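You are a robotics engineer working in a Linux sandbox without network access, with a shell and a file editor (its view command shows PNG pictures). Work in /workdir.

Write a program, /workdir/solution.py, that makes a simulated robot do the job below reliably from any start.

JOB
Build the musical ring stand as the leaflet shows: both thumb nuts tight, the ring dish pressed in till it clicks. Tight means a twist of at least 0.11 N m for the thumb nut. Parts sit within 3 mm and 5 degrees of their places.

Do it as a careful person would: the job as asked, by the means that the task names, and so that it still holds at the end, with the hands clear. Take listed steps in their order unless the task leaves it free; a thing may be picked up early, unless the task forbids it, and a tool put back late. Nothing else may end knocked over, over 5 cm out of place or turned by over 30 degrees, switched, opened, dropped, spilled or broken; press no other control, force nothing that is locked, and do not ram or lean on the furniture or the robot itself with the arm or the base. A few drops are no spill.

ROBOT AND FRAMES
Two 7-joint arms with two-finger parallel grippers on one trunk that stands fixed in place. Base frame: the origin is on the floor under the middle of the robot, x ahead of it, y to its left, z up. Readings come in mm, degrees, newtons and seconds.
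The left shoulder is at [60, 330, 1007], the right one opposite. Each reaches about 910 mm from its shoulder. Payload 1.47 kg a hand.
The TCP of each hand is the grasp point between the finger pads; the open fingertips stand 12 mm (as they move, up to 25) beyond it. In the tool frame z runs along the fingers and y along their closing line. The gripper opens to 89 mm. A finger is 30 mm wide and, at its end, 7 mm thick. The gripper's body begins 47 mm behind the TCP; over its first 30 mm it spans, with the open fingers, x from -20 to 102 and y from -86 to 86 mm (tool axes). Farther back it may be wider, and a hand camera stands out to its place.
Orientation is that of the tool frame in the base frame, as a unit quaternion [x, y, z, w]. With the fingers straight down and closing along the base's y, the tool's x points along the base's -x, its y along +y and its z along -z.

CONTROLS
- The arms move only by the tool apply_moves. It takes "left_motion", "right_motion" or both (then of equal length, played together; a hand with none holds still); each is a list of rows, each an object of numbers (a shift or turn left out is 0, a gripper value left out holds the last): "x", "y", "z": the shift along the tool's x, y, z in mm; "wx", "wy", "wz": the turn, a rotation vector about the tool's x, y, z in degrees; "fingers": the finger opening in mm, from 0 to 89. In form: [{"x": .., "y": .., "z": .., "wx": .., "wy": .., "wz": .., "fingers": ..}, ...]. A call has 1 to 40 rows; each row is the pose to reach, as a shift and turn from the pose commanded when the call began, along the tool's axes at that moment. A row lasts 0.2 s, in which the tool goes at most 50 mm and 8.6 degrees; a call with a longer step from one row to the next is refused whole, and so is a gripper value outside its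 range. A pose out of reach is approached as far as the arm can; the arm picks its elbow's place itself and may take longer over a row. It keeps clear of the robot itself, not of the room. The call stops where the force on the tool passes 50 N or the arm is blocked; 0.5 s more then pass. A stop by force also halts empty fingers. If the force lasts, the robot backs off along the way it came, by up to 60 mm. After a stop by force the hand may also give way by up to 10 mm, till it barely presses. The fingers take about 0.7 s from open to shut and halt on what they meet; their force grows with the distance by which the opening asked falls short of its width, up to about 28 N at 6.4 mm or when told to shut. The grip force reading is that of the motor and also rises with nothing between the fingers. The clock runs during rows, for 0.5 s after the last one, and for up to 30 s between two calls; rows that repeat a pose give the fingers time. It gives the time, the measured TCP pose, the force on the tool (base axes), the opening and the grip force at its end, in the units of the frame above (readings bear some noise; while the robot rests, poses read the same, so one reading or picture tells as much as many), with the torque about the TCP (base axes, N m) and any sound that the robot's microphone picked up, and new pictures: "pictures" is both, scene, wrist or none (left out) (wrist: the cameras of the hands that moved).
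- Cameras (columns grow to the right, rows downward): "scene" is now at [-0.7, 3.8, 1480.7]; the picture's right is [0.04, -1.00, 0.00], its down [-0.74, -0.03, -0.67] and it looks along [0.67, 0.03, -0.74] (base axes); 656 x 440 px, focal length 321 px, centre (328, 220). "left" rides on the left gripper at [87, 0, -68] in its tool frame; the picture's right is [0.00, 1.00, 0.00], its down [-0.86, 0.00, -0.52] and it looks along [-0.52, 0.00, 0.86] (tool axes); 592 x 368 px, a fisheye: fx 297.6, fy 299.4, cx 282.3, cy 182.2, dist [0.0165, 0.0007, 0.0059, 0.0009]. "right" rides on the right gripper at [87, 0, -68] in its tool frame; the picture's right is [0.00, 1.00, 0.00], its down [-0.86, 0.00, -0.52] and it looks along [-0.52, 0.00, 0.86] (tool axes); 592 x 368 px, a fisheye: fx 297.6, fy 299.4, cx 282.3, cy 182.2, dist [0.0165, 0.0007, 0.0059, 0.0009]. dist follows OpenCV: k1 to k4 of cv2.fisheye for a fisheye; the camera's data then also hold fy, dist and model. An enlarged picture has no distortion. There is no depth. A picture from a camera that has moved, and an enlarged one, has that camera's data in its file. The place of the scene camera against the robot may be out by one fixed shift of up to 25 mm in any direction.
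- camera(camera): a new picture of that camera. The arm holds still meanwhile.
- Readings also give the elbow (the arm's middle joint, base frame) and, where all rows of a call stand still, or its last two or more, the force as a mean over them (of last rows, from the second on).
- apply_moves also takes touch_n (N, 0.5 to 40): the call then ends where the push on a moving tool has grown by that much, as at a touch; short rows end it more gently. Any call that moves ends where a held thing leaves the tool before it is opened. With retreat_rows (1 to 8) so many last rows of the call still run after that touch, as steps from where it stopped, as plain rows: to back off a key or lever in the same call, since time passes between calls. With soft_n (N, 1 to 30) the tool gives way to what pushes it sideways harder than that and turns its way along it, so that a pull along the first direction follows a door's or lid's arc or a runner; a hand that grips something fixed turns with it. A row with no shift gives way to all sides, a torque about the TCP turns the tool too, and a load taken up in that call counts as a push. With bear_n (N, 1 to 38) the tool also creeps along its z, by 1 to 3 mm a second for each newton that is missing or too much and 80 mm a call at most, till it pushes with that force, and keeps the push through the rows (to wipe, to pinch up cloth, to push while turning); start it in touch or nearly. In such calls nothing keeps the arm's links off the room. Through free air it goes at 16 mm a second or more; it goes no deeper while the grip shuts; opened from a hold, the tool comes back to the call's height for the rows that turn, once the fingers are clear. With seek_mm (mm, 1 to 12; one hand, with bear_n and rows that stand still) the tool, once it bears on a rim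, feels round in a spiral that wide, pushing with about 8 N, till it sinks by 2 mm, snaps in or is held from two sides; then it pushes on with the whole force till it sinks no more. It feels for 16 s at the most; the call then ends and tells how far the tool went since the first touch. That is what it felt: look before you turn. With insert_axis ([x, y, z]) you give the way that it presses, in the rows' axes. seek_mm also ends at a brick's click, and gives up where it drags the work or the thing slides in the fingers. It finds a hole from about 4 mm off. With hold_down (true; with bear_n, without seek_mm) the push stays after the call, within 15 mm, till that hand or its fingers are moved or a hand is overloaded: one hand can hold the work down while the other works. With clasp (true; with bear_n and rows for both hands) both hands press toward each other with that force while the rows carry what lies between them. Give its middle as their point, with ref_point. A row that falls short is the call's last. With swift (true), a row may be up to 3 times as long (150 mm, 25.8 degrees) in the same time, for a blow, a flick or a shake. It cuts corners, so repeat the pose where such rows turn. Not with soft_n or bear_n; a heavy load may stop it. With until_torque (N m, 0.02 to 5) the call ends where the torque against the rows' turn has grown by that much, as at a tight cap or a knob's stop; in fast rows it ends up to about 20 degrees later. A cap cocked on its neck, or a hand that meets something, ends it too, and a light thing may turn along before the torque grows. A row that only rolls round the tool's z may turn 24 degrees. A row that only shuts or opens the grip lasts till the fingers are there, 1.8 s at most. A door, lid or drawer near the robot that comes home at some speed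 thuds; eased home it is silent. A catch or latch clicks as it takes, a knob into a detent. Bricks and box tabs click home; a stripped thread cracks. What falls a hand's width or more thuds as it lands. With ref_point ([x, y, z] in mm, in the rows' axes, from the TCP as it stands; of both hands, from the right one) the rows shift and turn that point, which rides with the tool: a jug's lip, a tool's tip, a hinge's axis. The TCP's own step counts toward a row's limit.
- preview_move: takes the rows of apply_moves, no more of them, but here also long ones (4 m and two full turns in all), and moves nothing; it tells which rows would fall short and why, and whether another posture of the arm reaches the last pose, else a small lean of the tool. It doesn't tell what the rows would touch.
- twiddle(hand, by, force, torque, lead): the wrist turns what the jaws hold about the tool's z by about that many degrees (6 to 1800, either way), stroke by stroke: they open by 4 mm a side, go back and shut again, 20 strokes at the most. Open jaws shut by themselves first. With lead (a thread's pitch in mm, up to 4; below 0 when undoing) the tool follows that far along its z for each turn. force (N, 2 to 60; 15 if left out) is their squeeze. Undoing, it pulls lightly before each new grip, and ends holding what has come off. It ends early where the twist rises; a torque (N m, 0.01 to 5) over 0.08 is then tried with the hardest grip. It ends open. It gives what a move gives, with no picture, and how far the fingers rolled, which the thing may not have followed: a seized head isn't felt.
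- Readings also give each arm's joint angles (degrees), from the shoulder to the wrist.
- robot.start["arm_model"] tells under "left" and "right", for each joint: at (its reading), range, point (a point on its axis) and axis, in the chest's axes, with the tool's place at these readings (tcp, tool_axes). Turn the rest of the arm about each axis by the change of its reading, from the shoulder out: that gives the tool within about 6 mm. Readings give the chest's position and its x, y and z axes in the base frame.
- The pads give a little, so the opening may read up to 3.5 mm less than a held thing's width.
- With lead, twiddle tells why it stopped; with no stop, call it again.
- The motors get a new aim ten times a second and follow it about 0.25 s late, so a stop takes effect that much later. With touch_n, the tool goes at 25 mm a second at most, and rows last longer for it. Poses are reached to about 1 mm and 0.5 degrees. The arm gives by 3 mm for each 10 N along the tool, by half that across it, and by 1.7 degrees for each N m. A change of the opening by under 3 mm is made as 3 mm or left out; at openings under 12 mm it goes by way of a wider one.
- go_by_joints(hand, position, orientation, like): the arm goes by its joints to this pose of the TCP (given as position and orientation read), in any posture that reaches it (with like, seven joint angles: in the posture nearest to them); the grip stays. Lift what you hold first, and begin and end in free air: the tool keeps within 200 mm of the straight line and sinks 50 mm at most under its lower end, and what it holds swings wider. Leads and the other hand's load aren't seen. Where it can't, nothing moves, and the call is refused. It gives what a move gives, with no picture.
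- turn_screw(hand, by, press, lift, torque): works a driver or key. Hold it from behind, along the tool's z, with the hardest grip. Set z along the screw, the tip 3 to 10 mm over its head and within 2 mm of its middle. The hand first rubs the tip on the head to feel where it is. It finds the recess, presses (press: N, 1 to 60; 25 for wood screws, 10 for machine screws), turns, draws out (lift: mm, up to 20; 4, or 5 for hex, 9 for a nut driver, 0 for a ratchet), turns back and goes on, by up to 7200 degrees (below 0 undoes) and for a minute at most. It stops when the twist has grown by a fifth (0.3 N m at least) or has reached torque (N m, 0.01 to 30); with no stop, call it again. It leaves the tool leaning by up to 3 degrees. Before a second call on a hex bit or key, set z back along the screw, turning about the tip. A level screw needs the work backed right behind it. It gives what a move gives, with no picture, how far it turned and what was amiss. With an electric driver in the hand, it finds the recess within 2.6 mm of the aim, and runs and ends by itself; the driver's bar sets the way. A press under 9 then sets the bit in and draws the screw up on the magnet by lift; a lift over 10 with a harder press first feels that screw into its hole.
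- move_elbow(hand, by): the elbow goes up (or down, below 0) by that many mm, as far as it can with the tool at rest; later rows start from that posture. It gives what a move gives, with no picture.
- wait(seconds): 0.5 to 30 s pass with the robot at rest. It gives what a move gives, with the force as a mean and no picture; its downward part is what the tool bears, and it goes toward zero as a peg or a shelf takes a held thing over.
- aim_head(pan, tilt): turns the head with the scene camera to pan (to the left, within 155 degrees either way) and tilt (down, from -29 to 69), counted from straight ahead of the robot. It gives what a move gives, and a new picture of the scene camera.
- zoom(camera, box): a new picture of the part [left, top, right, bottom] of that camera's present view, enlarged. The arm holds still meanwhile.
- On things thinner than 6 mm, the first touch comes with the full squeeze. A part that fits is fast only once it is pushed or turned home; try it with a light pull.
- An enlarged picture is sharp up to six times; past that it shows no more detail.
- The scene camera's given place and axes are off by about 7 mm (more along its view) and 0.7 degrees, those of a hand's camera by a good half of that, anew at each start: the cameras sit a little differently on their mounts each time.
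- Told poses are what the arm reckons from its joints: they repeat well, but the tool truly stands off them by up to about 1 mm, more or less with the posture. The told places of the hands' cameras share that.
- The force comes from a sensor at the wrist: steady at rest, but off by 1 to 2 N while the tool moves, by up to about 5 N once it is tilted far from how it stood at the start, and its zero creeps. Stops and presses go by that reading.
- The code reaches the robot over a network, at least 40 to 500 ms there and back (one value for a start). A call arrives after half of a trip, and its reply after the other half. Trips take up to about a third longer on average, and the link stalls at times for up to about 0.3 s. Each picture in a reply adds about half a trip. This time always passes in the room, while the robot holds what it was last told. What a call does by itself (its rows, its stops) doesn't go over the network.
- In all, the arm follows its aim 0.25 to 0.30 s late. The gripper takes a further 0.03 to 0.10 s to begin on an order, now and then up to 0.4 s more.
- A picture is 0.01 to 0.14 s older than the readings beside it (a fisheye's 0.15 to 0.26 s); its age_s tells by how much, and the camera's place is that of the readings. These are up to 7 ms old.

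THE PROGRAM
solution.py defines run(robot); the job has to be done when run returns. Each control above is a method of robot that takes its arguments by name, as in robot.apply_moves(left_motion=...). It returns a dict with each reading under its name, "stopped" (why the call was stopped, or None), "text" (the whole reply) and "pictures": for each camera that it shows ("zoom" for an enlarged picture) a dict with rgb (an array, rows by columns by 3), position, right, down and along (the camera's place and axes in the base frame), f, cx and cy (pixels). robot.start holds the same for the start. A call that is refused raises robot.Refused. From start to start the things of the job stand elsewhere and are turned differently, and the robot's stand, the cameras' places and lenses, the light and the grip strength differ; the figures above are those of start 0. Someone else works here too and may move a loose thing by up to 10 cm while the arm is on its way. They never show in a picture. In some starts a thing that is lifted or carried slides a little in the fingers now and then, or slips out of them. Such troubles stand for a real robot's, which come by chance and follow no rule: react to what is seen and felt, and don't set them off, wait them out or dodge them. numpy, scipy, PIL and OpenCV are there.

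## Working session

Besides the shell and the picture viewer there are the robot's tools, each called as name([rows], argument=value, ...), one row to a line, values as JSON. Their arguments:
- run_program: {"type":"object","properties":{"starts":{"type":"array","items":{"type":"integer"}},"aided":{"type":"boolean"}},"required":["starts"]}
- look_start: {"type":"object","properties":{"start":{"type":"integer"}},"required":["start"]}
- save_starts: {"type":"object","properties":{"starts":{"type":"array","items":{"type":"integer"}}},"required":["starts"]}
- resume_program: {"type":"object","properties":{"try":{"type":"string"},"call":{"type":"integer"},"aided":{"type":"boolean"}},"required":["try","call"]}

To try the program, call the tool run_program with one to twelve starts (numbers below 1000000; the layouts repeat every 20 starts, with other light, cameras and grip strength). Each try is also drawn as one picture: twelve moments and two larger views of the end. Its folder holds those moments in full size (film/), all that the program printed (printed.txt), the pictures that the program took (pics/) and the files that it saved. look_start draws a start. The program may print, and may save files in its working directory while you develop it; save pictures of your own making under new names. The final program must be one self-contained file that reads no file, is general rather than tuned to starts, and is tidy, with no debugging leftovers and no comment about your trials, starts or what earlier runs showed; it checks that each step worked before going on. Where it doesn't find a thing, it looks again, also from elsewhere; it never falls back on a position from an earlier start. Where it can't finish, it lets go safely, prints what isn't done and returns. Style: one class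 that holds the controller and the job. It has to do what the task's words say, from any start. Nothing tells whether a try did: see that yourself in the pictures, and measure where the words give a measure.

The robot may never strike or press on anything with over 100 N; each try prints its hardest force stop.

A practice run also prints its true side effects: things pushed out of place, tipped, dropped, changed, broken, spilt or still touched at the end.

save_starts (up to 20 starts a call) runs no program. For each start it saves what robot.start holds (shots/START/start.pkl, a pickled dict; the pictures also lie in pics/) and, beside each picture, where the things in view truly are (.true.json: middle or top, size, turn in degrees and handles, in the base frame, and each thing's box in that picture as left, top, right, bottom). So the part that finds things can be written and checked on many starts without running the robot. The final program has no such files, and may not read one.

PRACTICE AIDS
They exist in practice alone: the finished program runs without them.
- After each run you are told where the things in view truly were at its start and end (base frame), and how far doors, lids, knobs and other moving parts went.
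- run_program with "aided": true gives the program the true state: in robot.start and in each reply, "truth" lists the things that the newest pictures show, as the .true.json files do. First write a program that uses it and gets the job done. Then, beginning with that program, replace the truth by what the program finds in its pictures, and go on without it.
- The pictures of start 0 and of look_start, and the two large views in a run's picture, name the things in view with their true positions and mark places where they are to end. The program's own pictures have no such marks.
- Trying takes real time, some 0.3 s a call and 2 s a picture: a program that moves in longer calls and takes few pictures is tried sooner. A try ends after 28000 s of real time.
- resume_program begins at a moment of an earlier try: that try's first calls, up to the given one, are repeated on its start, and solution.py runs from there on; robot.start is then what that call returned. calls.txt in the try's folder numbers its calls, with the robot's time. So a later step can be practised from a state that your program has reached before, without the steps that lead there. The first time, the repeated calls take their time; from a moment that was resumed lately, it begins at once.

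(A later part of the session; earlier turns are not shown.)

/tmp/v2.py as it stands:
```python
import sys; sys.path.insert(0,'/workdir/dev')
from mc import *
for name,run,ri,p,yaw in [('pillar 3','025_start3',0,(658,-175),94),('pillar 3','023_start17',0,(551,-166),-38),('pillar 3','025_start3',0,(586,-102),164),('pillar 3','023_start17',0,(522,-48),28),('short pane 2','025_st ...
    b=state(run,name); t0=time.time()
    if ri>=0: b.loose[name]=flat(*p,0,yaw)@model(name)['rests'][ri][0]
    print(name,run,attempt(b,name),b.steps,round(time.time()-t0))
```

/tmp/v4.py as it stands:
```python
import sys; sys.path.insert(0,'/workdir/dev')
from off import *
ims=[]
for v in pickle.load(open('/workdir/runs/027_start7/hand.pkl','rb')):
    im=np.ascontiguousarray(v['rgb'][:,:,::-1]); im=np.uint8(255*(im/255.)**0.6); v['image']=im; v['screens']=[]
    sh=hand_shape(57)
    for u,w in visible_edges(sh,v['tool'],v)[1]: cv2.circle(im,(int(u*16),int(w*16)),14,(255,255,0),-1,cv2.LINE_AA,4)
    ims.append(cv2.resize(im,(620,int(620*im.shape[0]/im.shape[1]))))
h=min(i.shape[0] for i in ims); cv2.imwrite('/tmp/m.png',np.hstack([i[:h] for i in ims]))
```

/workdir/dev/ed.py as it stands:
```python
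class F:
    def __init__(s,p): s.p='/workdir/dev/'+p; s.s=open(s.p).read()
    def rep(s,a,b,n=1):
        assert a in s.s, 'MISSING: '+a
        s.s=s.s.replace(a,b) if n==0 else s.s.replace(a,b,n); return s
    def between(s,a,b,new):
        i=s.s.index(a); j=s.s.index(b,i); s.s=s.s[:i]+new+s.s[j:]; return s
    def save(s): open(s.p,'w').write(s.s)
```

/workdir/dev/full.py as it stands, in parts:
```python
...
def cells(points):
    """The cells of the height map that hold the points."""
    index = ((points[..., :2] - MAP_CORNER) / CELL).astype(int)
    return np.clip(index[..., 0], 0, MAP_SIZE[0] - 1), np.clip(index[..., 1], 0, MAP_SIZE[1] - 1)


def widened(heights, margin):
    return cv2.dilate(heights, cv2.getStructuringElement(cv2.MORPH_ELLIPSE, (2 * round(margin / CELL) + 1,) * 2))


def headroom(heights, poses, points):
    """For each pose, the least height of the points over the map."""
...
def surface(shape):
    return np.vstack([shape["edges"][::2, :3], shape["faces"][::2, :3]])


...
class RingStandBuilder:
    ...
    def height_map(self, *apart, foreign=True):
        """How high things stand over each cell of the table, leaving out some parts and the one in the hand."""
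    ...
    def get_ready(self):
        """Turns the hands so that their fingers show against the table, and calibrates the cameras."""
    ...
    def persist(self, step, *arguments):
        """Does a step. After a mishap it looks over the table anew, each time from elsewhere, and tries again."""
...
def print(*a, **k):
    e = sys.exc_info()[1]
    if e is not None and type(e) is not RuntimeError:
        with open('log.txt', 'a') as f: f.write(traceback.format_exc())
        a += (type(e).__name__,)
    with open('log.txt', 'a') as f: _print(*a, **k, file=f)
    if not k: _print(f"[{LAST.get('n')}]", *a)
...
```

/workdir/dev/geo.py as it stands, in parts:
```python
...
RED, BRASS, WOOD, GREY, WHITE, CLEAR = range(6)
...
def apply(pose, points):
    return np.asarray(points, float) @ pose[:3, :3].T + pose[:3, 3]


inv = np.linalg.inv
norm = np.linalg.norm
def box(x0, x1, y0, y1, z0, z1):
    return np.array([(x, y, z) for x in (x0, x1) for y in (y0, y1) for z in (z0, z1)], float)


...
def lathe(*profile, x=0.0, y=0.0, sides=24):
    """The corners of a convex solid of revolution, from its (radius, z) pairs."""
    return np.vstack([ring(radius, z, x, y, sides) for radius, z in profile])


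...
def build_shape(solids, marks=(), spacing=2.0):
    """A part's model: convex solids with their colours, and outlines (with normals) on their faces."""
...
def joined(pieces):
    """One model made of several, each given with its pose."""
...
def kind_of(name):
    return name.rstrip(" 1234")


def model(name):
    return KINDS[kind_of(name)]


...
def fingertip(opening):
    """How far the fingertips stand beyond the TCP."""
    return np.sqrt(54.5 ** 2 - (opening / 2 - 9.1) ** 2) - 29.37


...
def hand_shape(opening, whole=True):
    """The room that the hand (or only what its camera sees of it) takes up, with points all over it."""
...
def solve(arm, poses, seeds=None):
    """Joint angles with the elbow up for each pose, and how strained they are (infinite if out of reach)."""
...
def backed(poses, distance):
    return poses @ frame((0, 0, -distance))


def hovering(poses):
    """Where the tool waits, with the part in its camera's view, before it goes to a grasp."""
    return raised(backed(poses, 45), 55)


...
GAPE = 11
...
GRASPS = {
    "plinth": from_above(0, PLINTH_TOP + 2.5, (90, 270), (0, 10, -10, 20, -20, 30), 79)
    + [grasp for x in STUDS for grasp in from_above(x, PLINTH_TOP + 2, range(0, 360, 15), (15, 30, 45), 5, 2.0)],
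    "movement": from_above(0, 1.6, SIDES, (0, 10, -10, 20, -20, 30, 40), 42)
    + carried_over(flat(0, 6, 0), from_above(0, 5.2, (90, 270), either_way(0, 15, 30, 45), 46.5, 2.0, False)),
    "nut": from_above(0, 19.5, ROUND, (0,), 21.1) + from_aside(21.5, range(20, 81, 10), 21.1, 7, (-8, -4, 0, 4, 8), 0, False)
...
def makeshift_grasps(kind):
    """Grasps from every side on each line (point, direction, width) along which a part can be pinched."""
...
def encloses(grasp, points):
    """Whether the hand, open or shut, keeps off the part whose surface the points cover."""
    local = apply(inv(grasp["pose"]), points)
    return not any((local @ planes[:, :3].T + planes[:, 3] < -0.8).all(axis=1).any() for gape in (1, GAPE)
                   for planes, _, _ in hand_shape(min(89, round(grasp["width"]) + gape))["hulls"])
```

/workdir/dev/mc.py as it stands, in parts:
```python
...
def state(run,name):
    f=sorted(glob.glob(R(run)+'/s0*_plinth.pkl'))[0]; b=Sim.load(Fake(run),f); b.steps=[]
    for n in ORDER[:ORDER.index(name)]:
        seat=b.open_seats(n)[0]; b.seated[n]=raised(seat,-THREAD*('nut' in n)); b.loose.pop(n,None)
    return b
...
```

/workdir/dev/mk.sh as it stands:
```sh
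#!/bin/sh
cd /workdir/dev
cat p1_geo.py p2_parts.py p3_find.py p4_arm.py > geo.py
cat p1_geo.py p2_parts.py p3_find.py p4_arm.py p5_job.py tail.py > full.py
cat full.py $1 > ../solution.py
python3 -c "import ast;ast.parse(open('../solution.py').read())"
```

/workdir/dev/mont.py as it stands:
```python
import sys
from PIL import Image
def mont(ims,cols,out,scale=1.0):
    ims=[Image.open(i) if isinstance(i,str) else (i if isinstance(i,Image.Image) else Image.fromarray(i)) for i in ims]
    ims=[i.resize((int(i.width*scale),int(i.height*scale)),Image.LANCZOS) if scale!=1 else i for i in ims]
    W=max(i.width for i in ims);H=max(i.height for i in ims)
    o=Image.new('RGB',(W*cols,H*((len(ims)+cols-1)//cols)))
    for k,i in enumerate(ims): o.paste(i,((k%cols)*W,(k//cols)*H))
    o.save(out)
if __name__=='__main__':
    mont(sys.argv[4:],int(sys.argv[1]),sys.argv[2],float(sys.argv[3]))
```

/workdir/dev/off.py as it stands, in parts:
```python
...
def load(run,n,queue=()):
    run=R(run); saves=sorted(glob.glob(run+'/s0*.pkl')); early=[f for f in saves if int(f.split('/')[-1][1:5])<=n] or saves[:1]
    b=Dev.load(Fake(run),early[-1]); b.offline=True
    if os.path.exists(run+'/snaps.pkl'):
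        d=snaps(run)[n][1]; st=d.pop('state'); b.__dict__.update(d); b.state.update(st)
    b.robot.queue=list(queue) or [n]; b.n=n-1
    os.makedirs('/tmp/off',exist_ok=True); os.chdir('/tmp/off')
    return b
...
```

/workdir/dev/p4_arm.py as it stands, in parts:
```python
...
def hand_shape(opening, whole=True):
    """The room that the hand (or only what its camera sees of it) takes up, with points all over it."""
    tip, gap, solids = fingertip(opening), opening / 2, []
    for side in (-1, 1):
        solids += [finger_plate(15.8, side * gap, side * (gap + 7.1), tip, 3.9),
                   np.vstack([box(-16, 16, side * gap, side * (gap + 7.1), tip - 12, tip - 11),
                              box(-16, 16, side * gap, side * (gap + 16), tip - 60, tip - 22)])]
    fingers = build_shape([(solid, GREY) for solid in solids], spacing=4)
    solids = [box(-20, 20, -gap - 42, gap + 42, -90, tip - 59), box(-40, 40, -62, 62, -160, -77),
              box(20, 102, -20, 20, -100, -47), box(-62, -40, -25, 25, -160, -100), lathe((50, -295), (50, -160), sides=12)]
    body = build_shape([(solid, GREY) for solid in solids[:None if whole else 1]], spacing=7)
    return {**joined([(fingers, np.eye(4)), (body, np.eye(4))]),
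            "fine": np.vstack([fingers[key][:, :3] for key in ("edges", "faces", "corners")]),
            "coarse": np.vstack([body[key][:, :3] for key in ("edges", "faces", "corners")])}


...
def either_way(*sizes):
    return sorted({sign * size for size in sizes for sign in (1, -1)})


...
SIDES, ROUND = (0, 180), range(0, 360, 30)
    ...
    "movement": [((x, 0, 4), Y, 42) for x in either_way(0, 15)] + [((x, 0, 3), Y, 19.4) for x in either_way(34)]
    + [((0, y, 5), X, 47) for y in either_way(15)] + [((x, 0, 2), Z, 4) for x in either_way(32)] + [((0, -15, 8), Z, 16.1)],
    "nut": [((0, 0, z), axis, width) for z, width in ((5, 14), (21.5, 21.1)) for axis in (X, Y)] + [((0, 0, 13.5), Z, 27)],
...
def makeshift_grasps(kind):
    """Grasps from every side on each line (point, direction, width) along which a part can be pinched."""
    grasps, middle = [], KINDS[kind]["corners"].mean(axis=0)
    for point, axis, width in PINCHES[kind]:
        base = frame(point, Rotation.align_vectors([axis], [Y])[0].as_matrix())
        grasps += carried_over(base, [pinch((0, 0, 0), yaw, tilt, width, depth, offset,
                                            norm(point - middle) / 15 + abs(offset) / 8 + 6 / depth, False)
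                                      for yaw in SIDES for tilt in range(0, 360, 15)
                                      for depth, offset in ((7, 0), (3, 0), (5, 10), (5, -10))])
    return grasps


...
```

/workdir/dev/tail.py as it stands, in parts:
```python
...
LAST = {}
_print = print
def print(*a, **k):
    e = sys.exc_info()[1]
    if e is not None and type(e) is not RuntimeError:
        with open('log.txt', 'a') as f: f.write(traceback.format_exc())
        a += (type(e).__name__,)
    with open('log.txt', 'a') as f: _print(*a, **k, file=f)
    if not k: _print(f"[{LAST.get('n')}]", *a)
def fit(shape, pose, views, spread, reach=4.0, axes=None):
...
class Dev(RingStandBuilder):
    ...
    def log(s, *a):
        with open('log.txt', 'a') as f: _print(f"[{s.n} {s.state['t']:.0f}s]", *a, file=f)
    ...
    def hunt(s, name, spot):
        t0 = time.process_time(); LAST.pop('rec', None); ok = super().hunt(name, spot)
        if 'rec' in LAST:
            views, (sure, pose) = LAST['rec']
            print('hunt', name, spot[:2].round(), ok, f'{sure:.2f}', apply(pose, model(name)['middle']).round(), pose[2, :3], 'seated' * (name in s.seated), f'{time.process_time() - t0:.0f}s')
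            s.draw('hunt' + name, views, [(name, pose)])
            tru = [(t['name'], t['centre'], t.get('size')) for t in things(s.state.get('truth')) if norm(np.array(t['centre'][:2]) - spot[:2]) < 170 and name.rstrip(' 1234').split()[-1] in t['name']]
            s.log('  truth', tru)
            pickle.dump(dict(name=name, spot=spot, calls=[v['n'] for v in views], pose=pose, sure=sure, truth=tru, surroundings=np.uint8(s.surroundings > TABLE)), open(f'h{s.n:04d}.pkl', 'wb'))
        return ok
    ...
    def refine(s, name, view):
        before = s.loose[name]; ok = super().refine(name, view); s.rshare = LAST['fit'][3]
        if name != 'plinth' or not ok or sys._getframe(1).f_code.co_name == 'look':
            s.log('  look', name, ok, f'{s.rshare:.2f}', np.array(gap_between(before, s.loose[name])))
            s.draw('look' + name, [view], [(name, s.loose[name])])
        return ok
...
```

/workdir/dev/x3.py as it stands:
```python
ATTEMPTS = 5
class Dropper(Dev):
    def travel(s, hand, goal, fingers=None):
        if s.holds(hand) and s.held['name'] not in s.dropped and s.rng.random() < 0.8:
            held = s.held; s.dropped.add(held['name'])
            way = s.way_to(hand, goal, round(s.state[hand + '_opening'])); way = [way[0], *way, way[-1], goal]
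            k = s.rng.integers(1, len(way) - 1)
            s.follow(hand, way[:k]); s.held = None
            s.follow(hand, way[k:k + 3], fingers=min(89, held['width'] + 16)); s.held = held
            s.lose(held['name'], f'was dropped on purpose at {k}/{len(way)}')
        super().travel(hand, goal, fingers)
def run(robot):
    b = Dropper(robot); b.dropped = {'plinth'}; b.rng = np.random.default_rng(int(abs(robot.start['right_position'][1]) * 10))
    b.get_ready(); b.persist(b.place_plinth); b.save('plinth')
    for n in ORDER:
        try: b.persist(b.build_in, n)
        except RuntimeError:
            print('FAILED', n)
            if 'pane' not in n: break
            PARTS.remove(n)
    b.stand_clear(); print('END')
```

View /tmp/m.png

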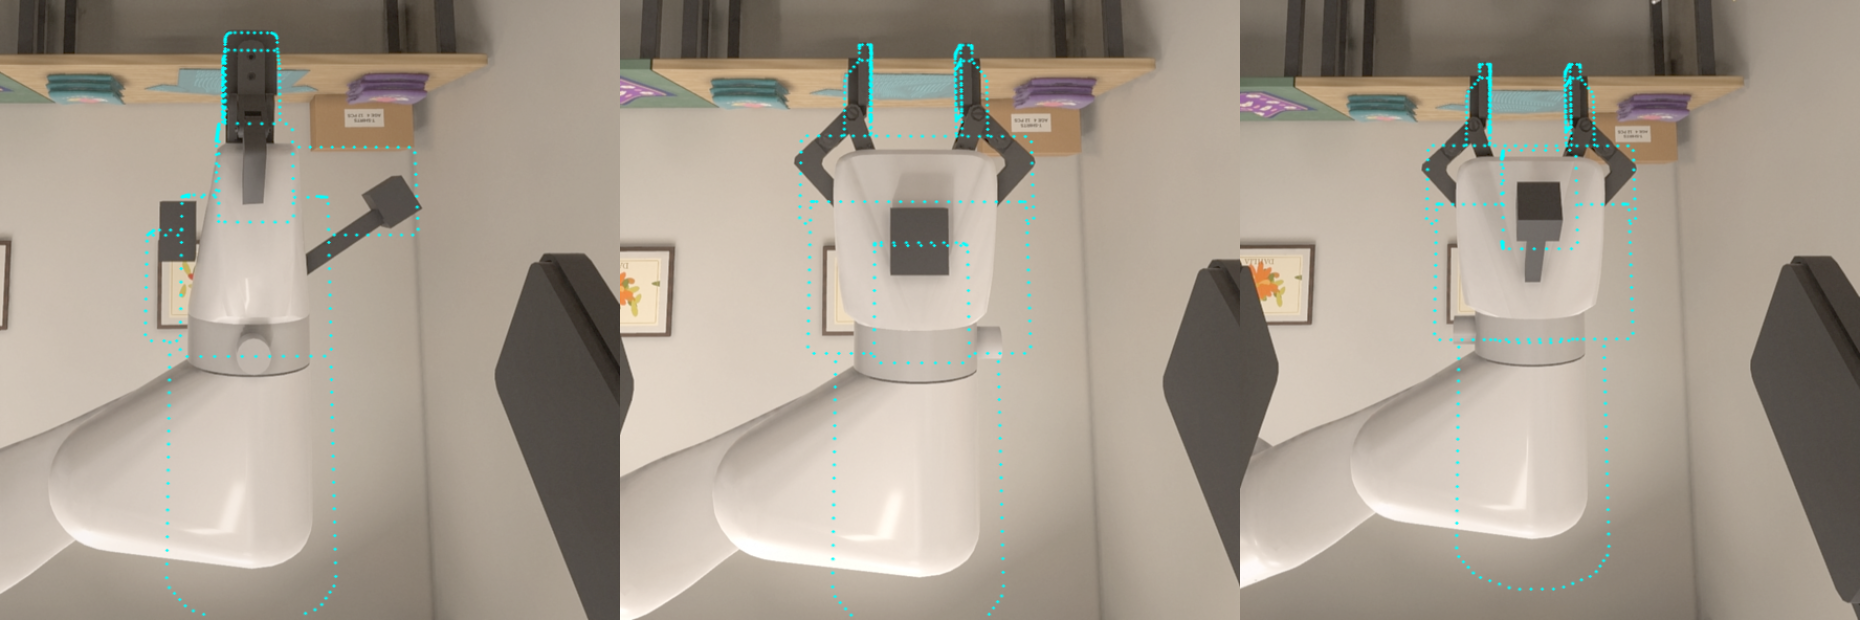

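```bash
cd /tmp; cat > /tmp/v5.py <<'EOF'
import sys; sys.path.insert(0,'/workdir/dev')
from off import *
V=pickle.load(open('/workdir/runs/027_start7/hand.pkl','rb'))
def bp(v,px,axis,val):
    c=inv(v['tool'])@v['camera']; px=np.array(px)*v['rgb'].shape[1]/620; d=c[:3,:3]@np.r_[(px-v['centre'])/v['f'],1]; e=c[:3,3]; val=val*np.sign(e[axis])
    return (e+d*(val-e[axis])/d[axis]).round()
print((inv(V[0]['tool'])@V[0]['camera'])[:3,3],(inv(V[1]['tool'])@V[1]['camera'])[:3,3])
for t,px,y in [('box',(160,201),15),('box',(196,201),15),('box',(160,261),15),('body',(220,144),47),('body',(291,144),47),('body',(190,320),10),('body',(307,320),10),('body',(205,220),30),('cam',(361,192),12),('cam',(403,176),12),('cam',(421,209),12),('cam',(386,229),12),('br',(306,275),4),('wrist',(311,480),0),('wrist',(255,568),0),('wrist',(50,470),0)]: print(t,bp(V[0],px,1,y))
for t,px,x in [('box',(891,208),52),('box',(948,274),52),('body',(834,158),18),('body',(997,158),18),('body',(848,318),10),('link',(795,161),5),('link',(1035,160),5),('link',(997,206),5),('fing',(846,70),15),('fing',(843,108),15),('plug',(1002,328),0),('plug',(1002,358),0)]: print(t,bp(V[1],(px[0]-620,px[1]),0,x))
EOF
python3 /tmp/v5.py
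```

```text
[None] [ -24.75 -433.07  -72.51] [-433.23   21.45  -73.46]
[None] box [-55. -15. -80.]
[None] box [-33. -15. -80.]
[None] box [ -55.  -15. -116.]
[None] body [-19. -47. -47.]
[None] body [ 22. -47. -47.]
[None] body [ -36.  -10. -152.]
[None] body [  35.  -10. -152.]
[None] body [-27. -30. -91.]
[None] cam [ 70. -12. -75.]
[None] cam [ 97. -12. -65.]
[None] cam [107. -12. -85.]
[None] cam [ 85. -12. -97.]
[None] br [  36.   -4. -126.]
[None] wrist [  37.    0. -246.]
[None] wrist [   3.    0. -294.]
[None] wrist [-119.    0. -239.]
[None] box [-52.  16. -81.]
[None] box [ -52.  -15. -116.]
[None] body [-18.  50. -51.]
[None] body [-18. -50. -51.]
[None] body [ -10.   41. -147.]
[None] link [ -5.  76. -52.]
[None] link [ -5. -76. -51.]
[None] link [ -5. -51. -80.]
[None] fing [-15.  44.   4.]
[None] fing [-15.  45. -20.]
[None] plug [   0.  -53. -154.]
[None] plug [   0.  -53. -172.]
```

```bash
cd /workdir/dev; cat > /tmp/e.py <<'EOF'
import sys; sys.path.insert(0,'/workdir/dev')
from ed import F
f=F('p4_arm.py')
f.between('''    solids = [box(-20, 20, -gap - 42''','''    return {**joined([(fingers''','''    solids = [np.vstack([box(-9, 9, side * gap, side * (gap + 17), tip - 42, tip - 41),
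                         box(-9, 9, side * gap, side * (gap + 48), tip - 77, tip - 70), box(-9, 9, 0, side * 51, -82, -80)])
              for side in (-1, 1)]
    solids += [np.vstack([box(-21, 21, -50, 50, -48, -47), box(-37, 37, -45, 45, -152, -151)])]
    if whole:
        solids += [box(-55, -30, -16, 16, -116, -80), box(68, 108, -14, 14, -98, -63), lathe((53, -295), (53, -152), sides=12),
                   np.vstack([box(70, 85, -6, 6, -98, -85), box(30, 36, -6, 6, -130, -112)])]
    body = build_shape([(solid, GREY) for solid in solids], spacing=6)
''')
f.rep('for yaw in SIDES for tilt in range(0, 360, 15)','for yaw in SIDES for tilt in np.arange(0, 360, 7.5)')
f.save()
EOF
python3 /tmp/e.py; sh mk.sh x3.py; cd /tmp; python3 /tmp/v2.py | tail -6; python3 /tmp/v4.py; python3 /workdir/dev/mont.py 1 /tmp/m.png 0.5 /tmp/m.png
```

```text
[None] dish 025_start8 True ['disr'] 0
[None] movement 025_start7 False [] 3
[None] movement 025_start7 False [] 2
[None] movement 025_start7 False [] 2
[None] movement 025_start7 False [] 2
[None] nut 2 026_start18 True ['nutr', 'nutr', 'nutl', 'nutl'] 27
```

View /tmp/m.png

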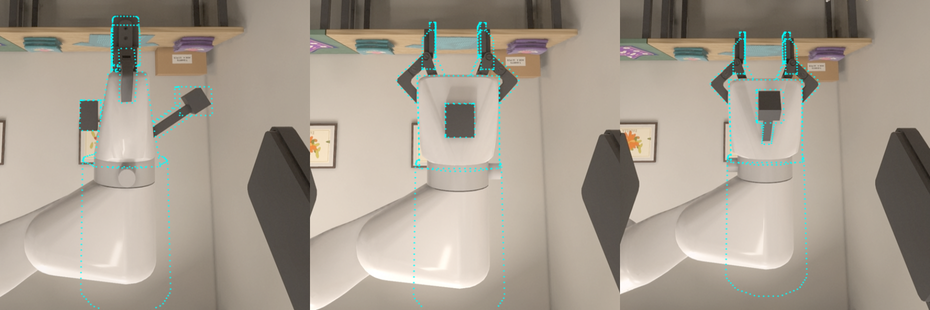

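```bash
cd /tmp; cat > /tmp/v3.py <<'EOF'
import sys; sys.path.insert(0,'/workdir/dev')
from mc import *
name='movement'; b=state('025_start7',name); P=b.loose[name]
heights=b.height_map(name); fine,coarse=widened(heights,3),widened(heights,7); arm=b.arms['right']
G=[g for g in GRASPS[name]+makeshift_grasps(name) if (P@g['pose'])[2,2]<-0.6]; T=np.array([P@g['pose'] for g in G]); j,s=solve(arm,T); s2=solve(arm,hovering(T),j)[1]
rows=[]
for k,g in enumerate(G):
    if not np.isfinite(s[k]): continue
    o=min(89,round(g['width'])+GAPE); sh=hand_shape(o)
    f=headroom(fine,backed(T[k][None],fingertip(o)-fingertip(g['width'])),sh['fine'])[0]; c=[headroom(coarse,backed(T[k][None],bk),sh['coarse'])[0] for bk in (0,30)]
    w=apply(T[k],sh['coarse']); i=(w[:,2]-coarse[cells(w)]).argmin()
    rows.append((-min(f-1,min(c)-4),k,g['width'],g['contact'][:3,3],round(np.degrees(np.arccos(-T[k][2,2]))),'fine',round(f,1),'coarse',np.round(c),sh['coarse'][i].round(),w[i].round(),round(s2[k],1),encloses(g,surface(model(name)))))
for r in sorted(rows)[:12]: print(*r[1:])
EOF
python3 /tmp/v3.py
```

```text
[None] 763 47 [ 0. 15.  5.] 23 fine -0.6 coarse [12. 17.] [ -54.  -16. -105.] [ 764. -187.  842.] 0.0 True
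[None] 761 47 [ 0. 15.  5.] 23 fine -2.6 coarse [-13.   3.] [-55. -16. -80.] [ 763. -188.  817.] 0.0 False
[None] 639 47 [  0. -15.   5.] 15 fine -0.4 coarse [-13.  16.] [-55.  13. -80.] [ 761. -218.  828.] 0.0 False
[None] 760 47 [ 0. 15.  5.] 23 fine -6.3 coarse [-14.  -1.] [-55. -16. -83.] [ 763. -188.  816.] 0.0 False
[None] 637 47 [  0. -15.   5.] 15 fine -1.1 coarse [-14.  15.] [-55.  13. -80.] [ 751. -221.  828.] 0.0 True
[None] 636 47 [  0. -15.   5.] 15 fine -5.0 coarse [-17.  12.] [-55.  13. -80.] [ 752. -221.  824.] 0.0 False
[None] 638 47 [  0. -15.   5.] 15 fine -10.2 coarse [-18.  -0.] [-55.  13. -80.] [ 742. -223.  823.] 0.0 True
[None] 767 47 [ 0. 15.  5.] 30 fine -0.8 coarse [-22.  -8.] [-55. -16. -80.] [ 764. -187.  808.] 0.0 True
[None] 643 47 [  0. -15.   5.] 23 fine -0.6 coarse [-23.   5.] [-55.  13. -80.] [ 751. -221.  819.] 0.0 False
[None] 641 47 [  0. -15.   5.] 23 fine -2.6 coarse [-25.  -8.] [-55.  13. -80.] [ 741. -223.  817.] 0.0 True
[None] 762 47 [ 0. 15.  5.] 23 fine -8.3 coarse [-27.  -3.] [-55.  16. -83.] [ 762. -221.  814.] 0.0 False
[None] 26 46.5 [ 0.   6.  10.2] 30 fine 5.2 coarse [-28.  -2.] [-55.  13. -80.] [ 761. -218.  814.] 0.0 True
```

```bash
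cd /workdir/dev; python3 - <<'EOF'
import sys; sys.path.insert(0,'/workdir/dev')
from ed import F
f=F('p4_arm.py')
f.rep('''    + [((0, y, 5), X, 47) for y in either_way(15)] + [((x, 0, 2), Z, 4) for x in either_way(32)] + [((0, -15, 8), Z, 16.1)],''','''    + [((0, y, z), X, 47) for y in either_way(15) for z in (4, 8)] + [((x, 0, 2), Z, 4) for x in either_way(32)],''').save()
EOF
sh mk.sh x3.py; cd /tmp; python3 /tmp/v2.py | tail -5
```

```text
[None] movement 025_start7 False [] 3
[None] movement 025_start7 True ['movl', 'movl'] 6
[None] movement 025_start7 False [] 3
[None] movement 025_start7 True ['movr', 'movr'] 5
[None] nut 2 026_start18 True ['nutr', 'nutr', 'nutl', 'nutl'] 29
```

```bash
cd /workdir/dev; python3 - <<'EOF'
import sys; sys.path.insert(0,'/workdir/dev')
from ed import F
f=F('x3.py')
f.rep("    b.get_ready(); b.persist(b.place_plinth); b.save('plinth')\n","    try: b.get_ready(); b.persist(b.place_plinth); b.save('plinth')\n    except RuntimeError: return print('FAILED plinth')\n").save()
f=F('tail.py')
f.rep("            print('hunt', name,","            s.log('hunt', name,")
f.rep("""    if not k: _print(f"[{LAST.get('n')}]", *a)""","""    if not k and 'on purpose' not in str(a): _print(f"[{LAST.get('n')}]", *[str(x).replace('Trouble: the ', '')[:150] for x in a])""")
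f.rep("if name != 'plinth' or not ok or sys._getframe(1).f_code.co_name == 'look':","if name != 'plinth' or not ok or sys._getframe(2).f_code.co_name in ('take', 'set_down'):")
f.save()
EOF
sh mk.sh x3.py
```

```text
(no output)
```

run_program(starts=[1,2,17,4,9,7], aided=true)

```text
start 1: the program ran to its end; ended at 3167 s after 1094 calls; force stops 0; side effects: none; picture: runs/028_start1/film.png
truly, at the start (base frame, mm): wooden plinth middle [524.0, 102.0, 757.0], turned 166.0 degrees; music movement middle [488.0, -180.0, 749.0], turned -155.0 degrees; pillar middle [645.0, -36.0, 803.0], turned -93.0 degrees; pillar middle [643.0, -82.0, 803.0], turned -93.0 degrees; pillar middle [640.0, -128.0, 803.0], turned -93.0 degrees; pillar middle [638.0, -174.0, 803.0], turned -93.0 degrees; long pane middle [454.0, 373.0, 774.0], turned -87.0 degrees; long pane middle [498.0, 375.0, 774.0], turned -87.0 degrees; short pane middle [480.0, 287.0, 774.0], turned 3.0 degrees; short pane middle [482.0, 247.0, 774.0], turned 3.0 degrees; wooden cover middle [704.0, 373.0, 751.0], turned -21.0 degrees; thumb nut middle [493.0, -12.0, 750.0], turned 32.0 degrees; thumb nut middle [538.0, -99.0, 750.0], turned -77.0 degrees; ring dish middle [717.0, 58.0, 773.0], turned -74.0 degrees; pane holder middle [478.0, 329.0, 749.0], turned -87.0 degrees
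truly, at the end (base frame, mm): wooden plinth middle [459.0, 104.0, 757.0], turned 180.0 degrees; music movement middle [460.0, 104.0, 770.0], turned 179.0 degrees; pillar middle [517.0, 147.0, 790.0], turned 91.0 degrees; pillar middle [518.0, 61.0, 790.0], turned 180.0 degrees; pillar middle [401.0, 61.0, 790.0], turned 0.0 degrees; pillar middle [402.0, 147.0, 790.0], turned 88.0 degrees; long pane middle [450.0, 191.0, 746.0], turned 0.0 degrees; long pane middle [460.0, 61.0, 788.0], turned 179.0 degrees; short pane middle [518.0, 103.0, 788.0], turned 90.0 degrees; short pane middle [495.0, 218.0, 759.0], turned 1.0 degrees; wooden cover middle [461.0, 103.0, 833.0], turned 1.0 degrees; thumb nut middle [496.0, 104.0, 778.0], turned 127.0 degrees; thumb nut middle [422.0, 104.0, 778.0], turned -49.0 degrees; ring dish middle [717.0, 58.0, 773.0], turned -74.0 degrees; pane holder middle [478.0, 330.0, 749.0], turned -88.0 degrees; pillar holder middle [639.0, -146.0, 757.0], turned -93.0 degrees
[737] Trouble: found no way to handle the long pane 2.
[756] Trouble: found no way to handle the long pane 2.
[775] Trouble: found no way to handle the long pane 2.
[794] Trouble: found no way to handle the long pane 2.
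[794] FAILED long pane 2
[823] Trouble: found no way to handle the short pane 1.
[837] short pane 1 is not where it was.
[861] short pane 1 is not where it was.
[882] Trouble: found no way to handle the short pane 1.
[882] FAILED short pane 1
[912] cover slipped out of the fingers.
[958] cover does not sit in its place.
[1004] plinth is not to be seen.
[1046] plinth is not to be seen.
[1090] plinth is not to be seen.
[1090] FAILED cover
[1094] END

start 2: the program ran to its end; ended at 3715 s after 1305 calls; force stops 0; side effects: mb pane2 on the floor; mb pane3 on the floor; picture: runs/028_start2/film.png
truly, at the start (base frame, mm): wooden plinth middle [587.0, -40.0, 757.0], turned -5.0 degrees; music movement middle [613.0, -262.0, 749.0], turned 13.0 degrees; pillar middle [736.0, -126.0, 803.0], turned -83.0 degrees; pillar middle [742.0, -172.0, 803.0], turned -83.0 degrees; pillar middle [747.0, -218.0, 803.0], turned -83.0 degrees; pillar middle [753.0, -263.0, 803.0], turned -83.0 degrees; long pane middle [513.0, 269.0, 774.0], turned -96.0 degrees; long pane middle [556.0, 264.0, 774.0], turned -96.0 degrees; short pane middle [525.0, 180.0, 774.0], turned -6.0 degrees; short pane middle [521.0, 140.0, 774.0], turned -6.0 degrees; wooden cover middle [721.0, 192.0, 751.0], turned 53.0 degrees; thumb nut middle [670.0, -369.0, 750.0], turned -5.0 degrees; thumb nut middle [581.0, -332.0, 750.0], turned 108.0 degrees; ring dish middle [491.0, -270.0, 773.0], turned 73.0 degrees; pane holder middle [530.0, 222.0, 749.0], turned -96.0 degrees; pillar holder middle [750.0, -236.0, 757.0], turned -83.0 degrees
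truly, at the end (base frame, mm): wooden plinth middle [527.0, -5.0, 757.0], turned -5.0 degrees; music movement middle [528.0, -5.0, 770.0], turned -5.0 degrees; pillar middle [582.0, -53.0, 790.0], turned -96.0 degrees; pillar middle [466.0, -42.0, 790.0], turned -5.0 degrees; pillar middle [474.0, 43.0, 789.0], turned -8.0 degrees; pillar middle [590.0, 32.0, 789.0], turned -95.0 degrees; long pane middle [514.0, 85.0, 742.0], turned 174.0 degrees; long pane middle [532.0, 37.0, 788.0], turned 175.0 degrees; short pane middle [179.0, 125.0, 2.0], turned 45.0 degrees; short pane middle [333.0, 20.0, 2.0], turned -3.0 degrees; wooden cover middle [528.0, -5.0, 827.0], turned 175.0 degrees; thumb nut middle [564.0, -8.0, 778.0], turned -39.0 degrees; thumb nut middle [491.0, -2.0, 778.0], turned 134.0 degrees; ring dish middle [528.0, -5.0, 829.0], turned -31.0 degrees; pane holder middle [530.0, 222.0, 749.0], turned -96.0 degrees; pillar holder middle [750.0, -236.0, 757.0], turned -83.0 degrees
[761] Trouble: found no way to handle the long pane 2.
[781] Trouble: found no way to handle the long pane 2.
[800] Trouble: found no way to handle the long pane 2.
[815] long pane 2 is not where it was.
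[815] FAILED long pane 2
[863] short pane 1 is not to be seen.
[894] short pane 1 did not come between the fingers.
[927] short pane 1 is not to be seen.
[944] short pane 1 is not where it was.
[944] FAILED short pane 1
[985] short pane 2 is not to be seen.
[1010] short pane 2 is not where it was.
[1042] short pane 2 is not to be seen.
[1069] short pane 2 is not where it was.
[1069] FAILED short pane 2
[1110] cover did not come between the fingers.
[1223] dish does not come to rest over its place.
[1267] dish does not come to rest over its place.
[1305] END

start 17: the program ran to its end; ended at 1270 s after 474 calls; force stops 0; side effects: none; picture: runs/028_start17/film.png
truly, at the start (base frame, mm): wooden plinth middle [557.0, 50.0, 757.0], turned -3.0 degrees; music movement middle [745.0, -96.0, 749.0], turned 116.0 degrees; pillar middle [593.0, -87.0, 803.0], turned -76.0 degrees; pillar middle [605.0, -132.0, 803.0], turned -76.0 degrees; pillar middle [616.0, -176.0, 803.0], turned -76.0 degrees; pillar middle [627.0, -221.0, 803.0], turned -76.0 degrees; long pane middle [507.0, 335.0, 774.0], turned -80.0 degrees; long pane middle [551.0, 343.0, 774.0], turned -80.0 degrees; short pane middle [544.0, 253.0, 774.0], turned 10.0 degrees; short pane middle [551.0, 214.0, 774.0], turned 10.0 degrees; wooden cover middle [723.0, 246.0, 751.0], turned 11.0 degrees; thumb nut middle [433.0, -125.0, 750.0], turned -133.0 degrees; thumb nut middle [496.0, -84.0, 750.0], turned -113.0 degrees; ring dish middle [731.0, -390.0, 773.0], turned -34.0 degrees; pane holder middle [537.0, 295.0, 749.0], turned -80.0 degrees
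truly, at the end (base frame, mm): wooden plinth middle [509.0, 44.0, 757.0], turned -4.0 degrees; music movement middle [509.0, 44.0, 770.0], turned -4.0 degrees; pillar middle [593.0, -87.0, 803.0], turned -76.0 degrees; pillar middle [605.0, -132.0, 803.0], turned -76.0 degrees; pillar middle [616.0, -176.0, 803.0], turned -76.0 degrees; pillar middle [627.0, -221.0, 803.0], turned -76.0 degrees; long pane middle [507.0, 335.0, 774.0], turned -80.0 degrees; long pane middle [551.0, 343.0, 774.0], turned -80.0 degrees; short pane middle [544.0, 253.0, 774.0], turned 10.0 degrees; short pane middle [551.0, 214.0, 774.0], turned 10.0 degrees; wooden cover middle [723.0, 246.0, 751.0], turned 11.0 degrees; thumb nut middle [472.0, 46.0, 778.0], turned 152.0 degrees; thumb nut middle [566.0, 7.0, 770.0], turned 167.0 degrees; ring dish middle [731.0, -390.0, 773.0], turned -34.0 degrees; pane holder middle [537.0, 295.0, 749.0], turned -80.0 degrees; pillar holder middle [620.0, -194.0, 757.0], turned -76.0 degrees
[164] nut 1 is not where it was.
[200] nut 1 is not to be seen.
[362] nut 2 is not to be seen.
[382] nut 2 is not to be seen.
[416] nut 2 is not to be seen.
[451] nut 2 is not to be seen.
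[471] nut 2 is not to be seen.
[471] FAILED nut 2
[474] END

start 4: the program ran to its end; ended at 1348 s after 415 calls; force stops 0; side effects: none; picture: runs/028_start4/film.png
truly, at the start (base frame, mm): wooden plinth middle [515.0, -118.0, 757.0], turned -164.0 degrees; music movement middle [460.0, -327.0, 749.0], turned -42.0 degrees; pillar middle [662.0, -108.0, 803.0], turned -85.0 degrees; pillar middle [666.0, -154.0, 803.0], turned -85.0 degrees; pillar middle [671.0, -200.0, 803.0], turned -85.0 degrees; pillar middle [675.0, -246.0, 803.0], turned -85.0 degrees; long pane middle [495.0, 346.0, 774.0], turned -82.0 degrees; long pane middle [538.0, 352.0, 774.0], turned -82.0 degrees; short pane middle [528.0, 263.0, 774.0], turned 8.0 degrees; short pane middle [534.0, 223.0, 774.0], turned 8.0 degrees; wooden cover middle [736.0, 225.0, 751.0], turned 101.0 degrees; thumb nut middle [524.0, 75.0, 750.0], turned -159.0 degrees; thumb nut middle [737.0, -37.0, 750.0], turned -30.0 degrees; ring dish middle [550.0, -258.0, 773.0], turned 132.0 degrees; pane holder middle [523.0, 304.0, 749.0], turned -82.0 degrees; pillar holder middle [672.0, -218.0, 757.0], turned -85.0 degrees
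truly, at the end (base frame, mm): wooden plinth middle [472.0, -78.0, 757.0], turned -165.0 degrees; music movement middle [473.0, -78.0, 770.0], turned 15.0 degrees; pillar middle [662.0, -108.0, 803.0], turned -85.0 degrees; pillar middle [666.0, -154.0, 803.0], turned -85.0 degrees; pillar middle [671.0, -200.0, 803.0], turned -85.0 degrees; pillar middle [675.0, -246.0, 803.0], turned -85.0 degrees; long pane middle [495.0, 346.0, 774.0], turned -82.0 degrees; long pane middle [538.0, 352.0, 774.0], turned -82.0 degrees; short pane middle [528.0, 263.0, 774.0], turned 8.0 degrees; short pane middle [534.0, 223.0, 774.0], turned 8.0 degrees; wooden cover middle [736.0, 225.0, 751.0], turned 101.0 degrees; thumb nut middle [508.0, -68.0, 778.0], turned -23.0 degrees; thumb nut middle [510.0, -60.0, 805.0], turned 133.0 degrees; ring dish middle [550.0, -258.0, 773.0], turned 132.0 degrees; pane holder middle [523.0, 304.0, 749.0], turned -82.0 degrees; pillar holder middle [672.0, -218.0, 757.0], turned -85.0 degrees
[148] nut 1 is not where it was.
[315] nut 2 is not to be seen.
[347] nut 2 is not to be seen.
[376] nut 2 is not to be seen.
[411] nut 2 is not to be seen.
[411] FAILED nut 2
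[415] END

start 9: the program ran to its end; ended at 4686 s after 1513 calls; force stops 0; side effects: none; picture: runs/028_start9/film.png
truly, at the start (base frame, mm): wooden plinth middle [670.0, -4.0, 757.0], turned 27.0 degrees; music movement middle [476.0, -45.0, 749.0], turned 31.0 degrees; pillar middle [664.0, -156.0, 803.0], turned -90.0 degrees; pillar middle [664.0, -202.0, 803.0], turned -90.0 degrees; pillar middle [664.0, -248.0, 803.0], turned -90.0 degrees; pillar middle [664.0, -294.0, 803.0], turned -90.0 degrees; long pane middle [463.0, 289.0, 774.0], turned -111.0 degrees; long pane middle [505.0, 273.0, 774.0], turned -111.0 degrees; short pane middle [453.0, 200.0, 774.0], turned -21.0 degrees; short pane middle [439.0, 163.0, 774.0], turned -21.0 degrees; wooden cover middle [787.0, 202.0, 751.0], turned 15.0 degrees; thumb nut middle [439.0, -185.0, 750.0], turned -139.0 degrees; thumb nut middle [743.0, -238.0, 750.0], turned -149.0 degrees; ring dish middle [561.0, -270.0, 773.0], turned 14.0 degrees; pane holder middle [468.0, 239.0, 749.0], turned -111.0 degrees
truly, at the end (base frame, mm): wooden plinth middle [529.0, -2.0, 757.0], turned 29.0 degrees; music movement middle [529.0, -2.0, 770.0], turned -151.0 degrees; pillar middle [499.0, -68.0, 790.0], turned 119.0 degrees; pillar middle [601.0, -12.0, 790.0], turned 116.0 degrees; pillar middle [458.0, 7.0, 790.0], turned -61.0 degrees; pillar middle [559.0, 63.0, 790.0], turned 30.0 degrees; long pane middle [509.0, 35.0, 788.0], turned 29.0 degrees; long pane middle [502.0, 77.0, 753.0], turned -151.0 degrees; short pane middle [464.0, -249.0, 742.0], turned 0.0 degrees; short pane middle [479.0, -30.0, 788.0], turned 119.0 degrees; wooden cover middle [530.0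, -2.0, 827.0], turned 29.0 degrees; thumb nut middle [561.0, 16.0, 778.0], turned -154.0 degrees; ring dish middle [529.0, -2.0, 829.0], turned -34.0 degrees; pane holder middle [470.0, 245.0, 749.0], turned -111.0 degrees; pillar holder middle [665.0, -266.0, 757.0], turned -90.0 degrees; slotted step middle [498.0, 605.0, 749.0], turned -92.0 degrees
[294] nut 2 slipped out of the fingers.
[316] Trouble: found no way to handle the nut 2.
[330] Trouble: found no way to handle the nut 2.
[524] pillar 1 slipped out of the fingers.
[762] pillar 4 is not to be seen.
[859] Trouble: found no way to handle the long pane 1.
[887] long pane 1 did not come between the fingers.
[912] long pane 1 is not where it was.
[933] Trouble: found no way to handle the long pane 1.
[933] FAILED long pane 1
[1006] short pane 1 is not where it was.
[1054] short pane 1 is not where it was.
[1095] short pane 1 is not where it was.
[1138] short pane 1 is not where it was.
[1138] FAILED short pane 1
[1194] short pane 2 is not where it was.
[1235] short pane 2 is not where it was.
[1277] short pane 2 is not where it was.
[1405] dish slipped out of the fingers.
[1448] dish is not where it was.
[1513] END

start 7: the program ran to its end; ended at 2382 s after 907 calls; force stops 0; side effects: none; picture: runs/028_start7/film.png
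truly, at the start (base frame, mm): wooden plinth middle [591.0, -170.0, 757.0], turned -29.0 degrees; music movement middle [837.0, -183.0, 749.0], turned -75.0 degrees; pillar middle [744.0, -129.0, 803.0], turned -86.0 degrees; pillar middle [747.0, -175.0, 803.0], turned -86.0 degrees; pillar middle [750.0, -221.0, 803.0], turned -86.0 degrees; pillar middle [752.0, -267.0, 803.0], turned -86.0 degrees; long pane middle [564.0, 208.0, 774.0], turned -93.0 degrees; long pane middle [608.0, 206.0, 774.0], turned -93.0 degrees; short pane middle [582.0, 120.0, 774.0], turned -3.0 degrees; short pane middle [580.0, 80.0, 774.0], turned -3.0 degrees; wooden cover middle [766.0, 77.0, 751.0], turned 32.0 degrees; thumb nut middle [586.0, -19.0, 750.0], turned -34.0 degrees; thumb nut middle [595.0, -360.0, 750.0], turned 180.0 degrees; ring dish middle [749.0, -403.0, 773.0], turned -14.0 degrees; pane holder middle [584.0, 162.0, 749.0], turned -93.0 degrees; pillar holder middle [751.0, -239.0, 757.0], turned -86.0 degrees
truly, at the end (base frame, mm): wooden plinth middle [550.0, -28.0, 757.0], turned 1.0 degrees; music movement middle [550.0, -28.0, 770.0], turned 1.0 degrees; pillar middle [609.0, -70.0, 790.0], turned -89.0 degrees; pillar middle [493.0, -72.0, 790.0], turned 2.0 degrees; pillar middle [721.0, -197.0, 812.0], turned -87.0 degrees; pillar middle [752.0, -267.0, 803.0], turned -86.0 degrees; long pane middle [564.0, 208.0, 774.0], turned -93.0 degrees; long pane middle [608.0, 206.0, 774.0], turned -93.0 degrees; short pane middle [582.0, 120.0, 774.0], turned -3.0 degrees; short pane middle [580.0, 80.0, 774.0], turned -3.0 degrees; wooden cover middle [766.0, 77.0, 751.0], turned 32.0 degrees; thumb nut middle [513.0, -29.0, 778.0], turned -42.0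 degrees; thumb nut middle [587.0, -27.0, 778.0], turned -28.0 degrees; ring dish middle [749.0, -403.0, 773.0], turned -14.0 degrees; pane holder middle [584.0, 162.0, 749.0], turned -93.0 degrees; slotted step middle [530.0, 605.0, 749.0], turned -89.0 degrees
[118] movement slipped out of the fingers.
[342] Trouble: found no way to handle the nut 2.
[363] nut 2 slipped out of the fingers.
[386] Trouble: found no way to handle the nut 2.
[572] pillar 1 is not where it was.
[660] Trouble: it found no way there; nothing moved. Refused
[671] pillar 2 is not where it was.
[790] pillar 3 is not to be seen.
[827] pillar 3 is not to be seen.
[865] pillar 3 is not to be seen.
[903] pillar 3 is not to be seen.
[903] FAILED pillar 3
[906] END
```

```bash
cd /tmp; cat > /workdir/dev/hunts.py <<'EOF'
import sys; sys.path.insert(0,'/workdir/dev')
from off import *
import builtins; P=builtins.print
def centre(name): c=model(name)['corners']; return (c.max(0)+c.min(0))/2
def err(h,pose):
    T=[np.array(t[1]) for t in h['truth'] if kind_of(h['name']).split()[0] in t[0] or 'pane' not in t[0]]
    T=[t for t,x in zip(T,h['truth'])] 
    return min([norm(apply(pose,centre(h['name']))-t) for t in T],default=-1)
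def allhunts(pat):
    for f in sorted(glob.glob(f'/workdir/runs/{pat}/h0*.pkl')+glob.glob(f'/workdir/runs/{pat}/h1*.pkl')):
        h=pickle.load(open(f,'rb')); h['run']=os.path.dirname(f); h['n']=int(f[-8:-4]); yield h
if __name__=='__main__':
    last=None
    for h in allhunts(sys.argv[1]):
        key=(h['run'],h['name'])
        if key!=last: P('\n'+h['run'][-7:].split('t')[-1],h['name'],end=': ')
        last=key; P(f"{h['n']}:{h['sure']:.2f}/{err(h,h['pose']):.0f}",end=' ')
EOF
python3 /workdir/dev/hunts.py '028*'
```

```text
1 movement: 78:0.59/7 
1 nut 1: 175:1.14/3 
1 nut 2: 328:1.13/2 
1 long pane 1: 506:0.77/0 
1 long pane 2: 513:0.80/5 
1 short pane 2: 521:0.82/2 
1 pillar 1: 529:1.18/2 
1 pillar 4: 627:1.17/1 
1 long pane 1: 684:0.95/1 
1 long pane 2: 737:1.08/2 756:1.04/2 775:1.00/2 794:0.80/1 
1 short pane 1: 823:1.04/1 858:0.59/29 882:1.03/2 
1 cover: 932:1.30/2 
1 plinth: 980:0.12/90 988:-0.04/67 996:0.19/93 
1 cover: 1004:1.28/1 
1 plinth: 1023:-0.01/86 1031:0.03/91 1039:-0.03/100 
1 cover: 1046:1.24/2 
1 plinth: 1067:0.11/106 1075:-0.05/78 1083:0.10/89 
1 cover: 1090:1.30/2 
17 movement: 78:1.16/2 
17 nut 1: 161:0.82/8 185:0.64/6 193:0.09/-1 200:0.19/-1 
17 nut 2: 221:0.32/6 228:0.05/-1 235:0.12/-1 382:-0.03/183 402:-0.03/-1 409:0.03/-1 416:0.18/-1 437:0.00/50 444:0.00/-1 451:0.10/-1 471:-0.04/-1 
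2 movement: 75:1.22/1 
2 nut 1: 145:0.40/133 
2 nut 2: 324:1.08/2 
2 pillar 1: 486:1.21/2 
2 pillar 2: 557:1.29/2 
2 pillar 3: 614:1.22/3 
2 pillar 4: 624:1.27/2 
2 long pane 2: 752:0.47/32 761:0.93/2 781:0.92/2 800:0.90/2 
2 short pane 1: 847:0.67/102 855:0.61/100 863:0.61/102 885:0.56/102 914:0.67/101 921:0.00/-1 927:0.03/-1 
2 short pane 2: 977:0.29/811 985:0.64/761 1004:0.51/800 1031:0.69/-1 1038:0.14/-1 1042:0.00/-1 1064:0.60/-1 
2 cover: 1101:1.27/2 1132:1.34/2 
2 dish: 1186:1.03/1 
4 movement: 74:1.23/2 
4 nut 1: 130:0.59/6 170:0.95/2 
4 nut 2: 302:0.15/35 309:0.12/-1 315:0.13/-1 336:0.52/16 343:0.05/-1 347:0.05/-1 367:0.15/38 376:-0.10/-1 398:0.46/36 405:0.13/-1 411:0.14/-1 
7 nut 1: 60:0.69/12 
7 movement: 110:1.25/2 140:1.26/1 
7 nut 2: 342:1.27/1 386:1.16/1 
7 pillar 1: 569:0.53/7 596:1.18/1 
7 pillar 2: 650:0.88/3 694:1.24/1 
7 pillar 3: 773:0.25/9 783:0.51/-1 790:0.58/-1 810:0.71/8 820:0.46/-1 827:0.55/-1 847:0.57/10 858:0.43/-1 865:0.53/-1 885:0.27/14 896:0.50/-1 903:0.57/-1 
9 nut 1: 112:0.21/207 
9 nut 2: 285:1.00/1 316:0.51/6 
9 pillar 1: 497:1.01/3 546:1.28/2 
9 pillar 2: 603:1.20/2 
9 pillar 3: 665:1.05/4 
9 pillar 4: 744:0.61/11 755:0.33/-1 762:0.18/-1 785:1.14/3 
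9 long pane 1: 859:1.01/3 878:0.37/39 909:0.36/41 933:1.03/3 
9 short pane 1: 987:0.91/3 1027:0.86/2 
9 short pane 2: 1037:0.94/2 
9 short pane 1: 1075:0.87/2 1117:0.87/2 
9 short pane 2: 1173:0.81/4 1215:0.55/2 1256:0.89/2 1298:0.87/2 
9 dish: 1397:1.08/3 1430:1.11/4 1470:0.84/2 
```

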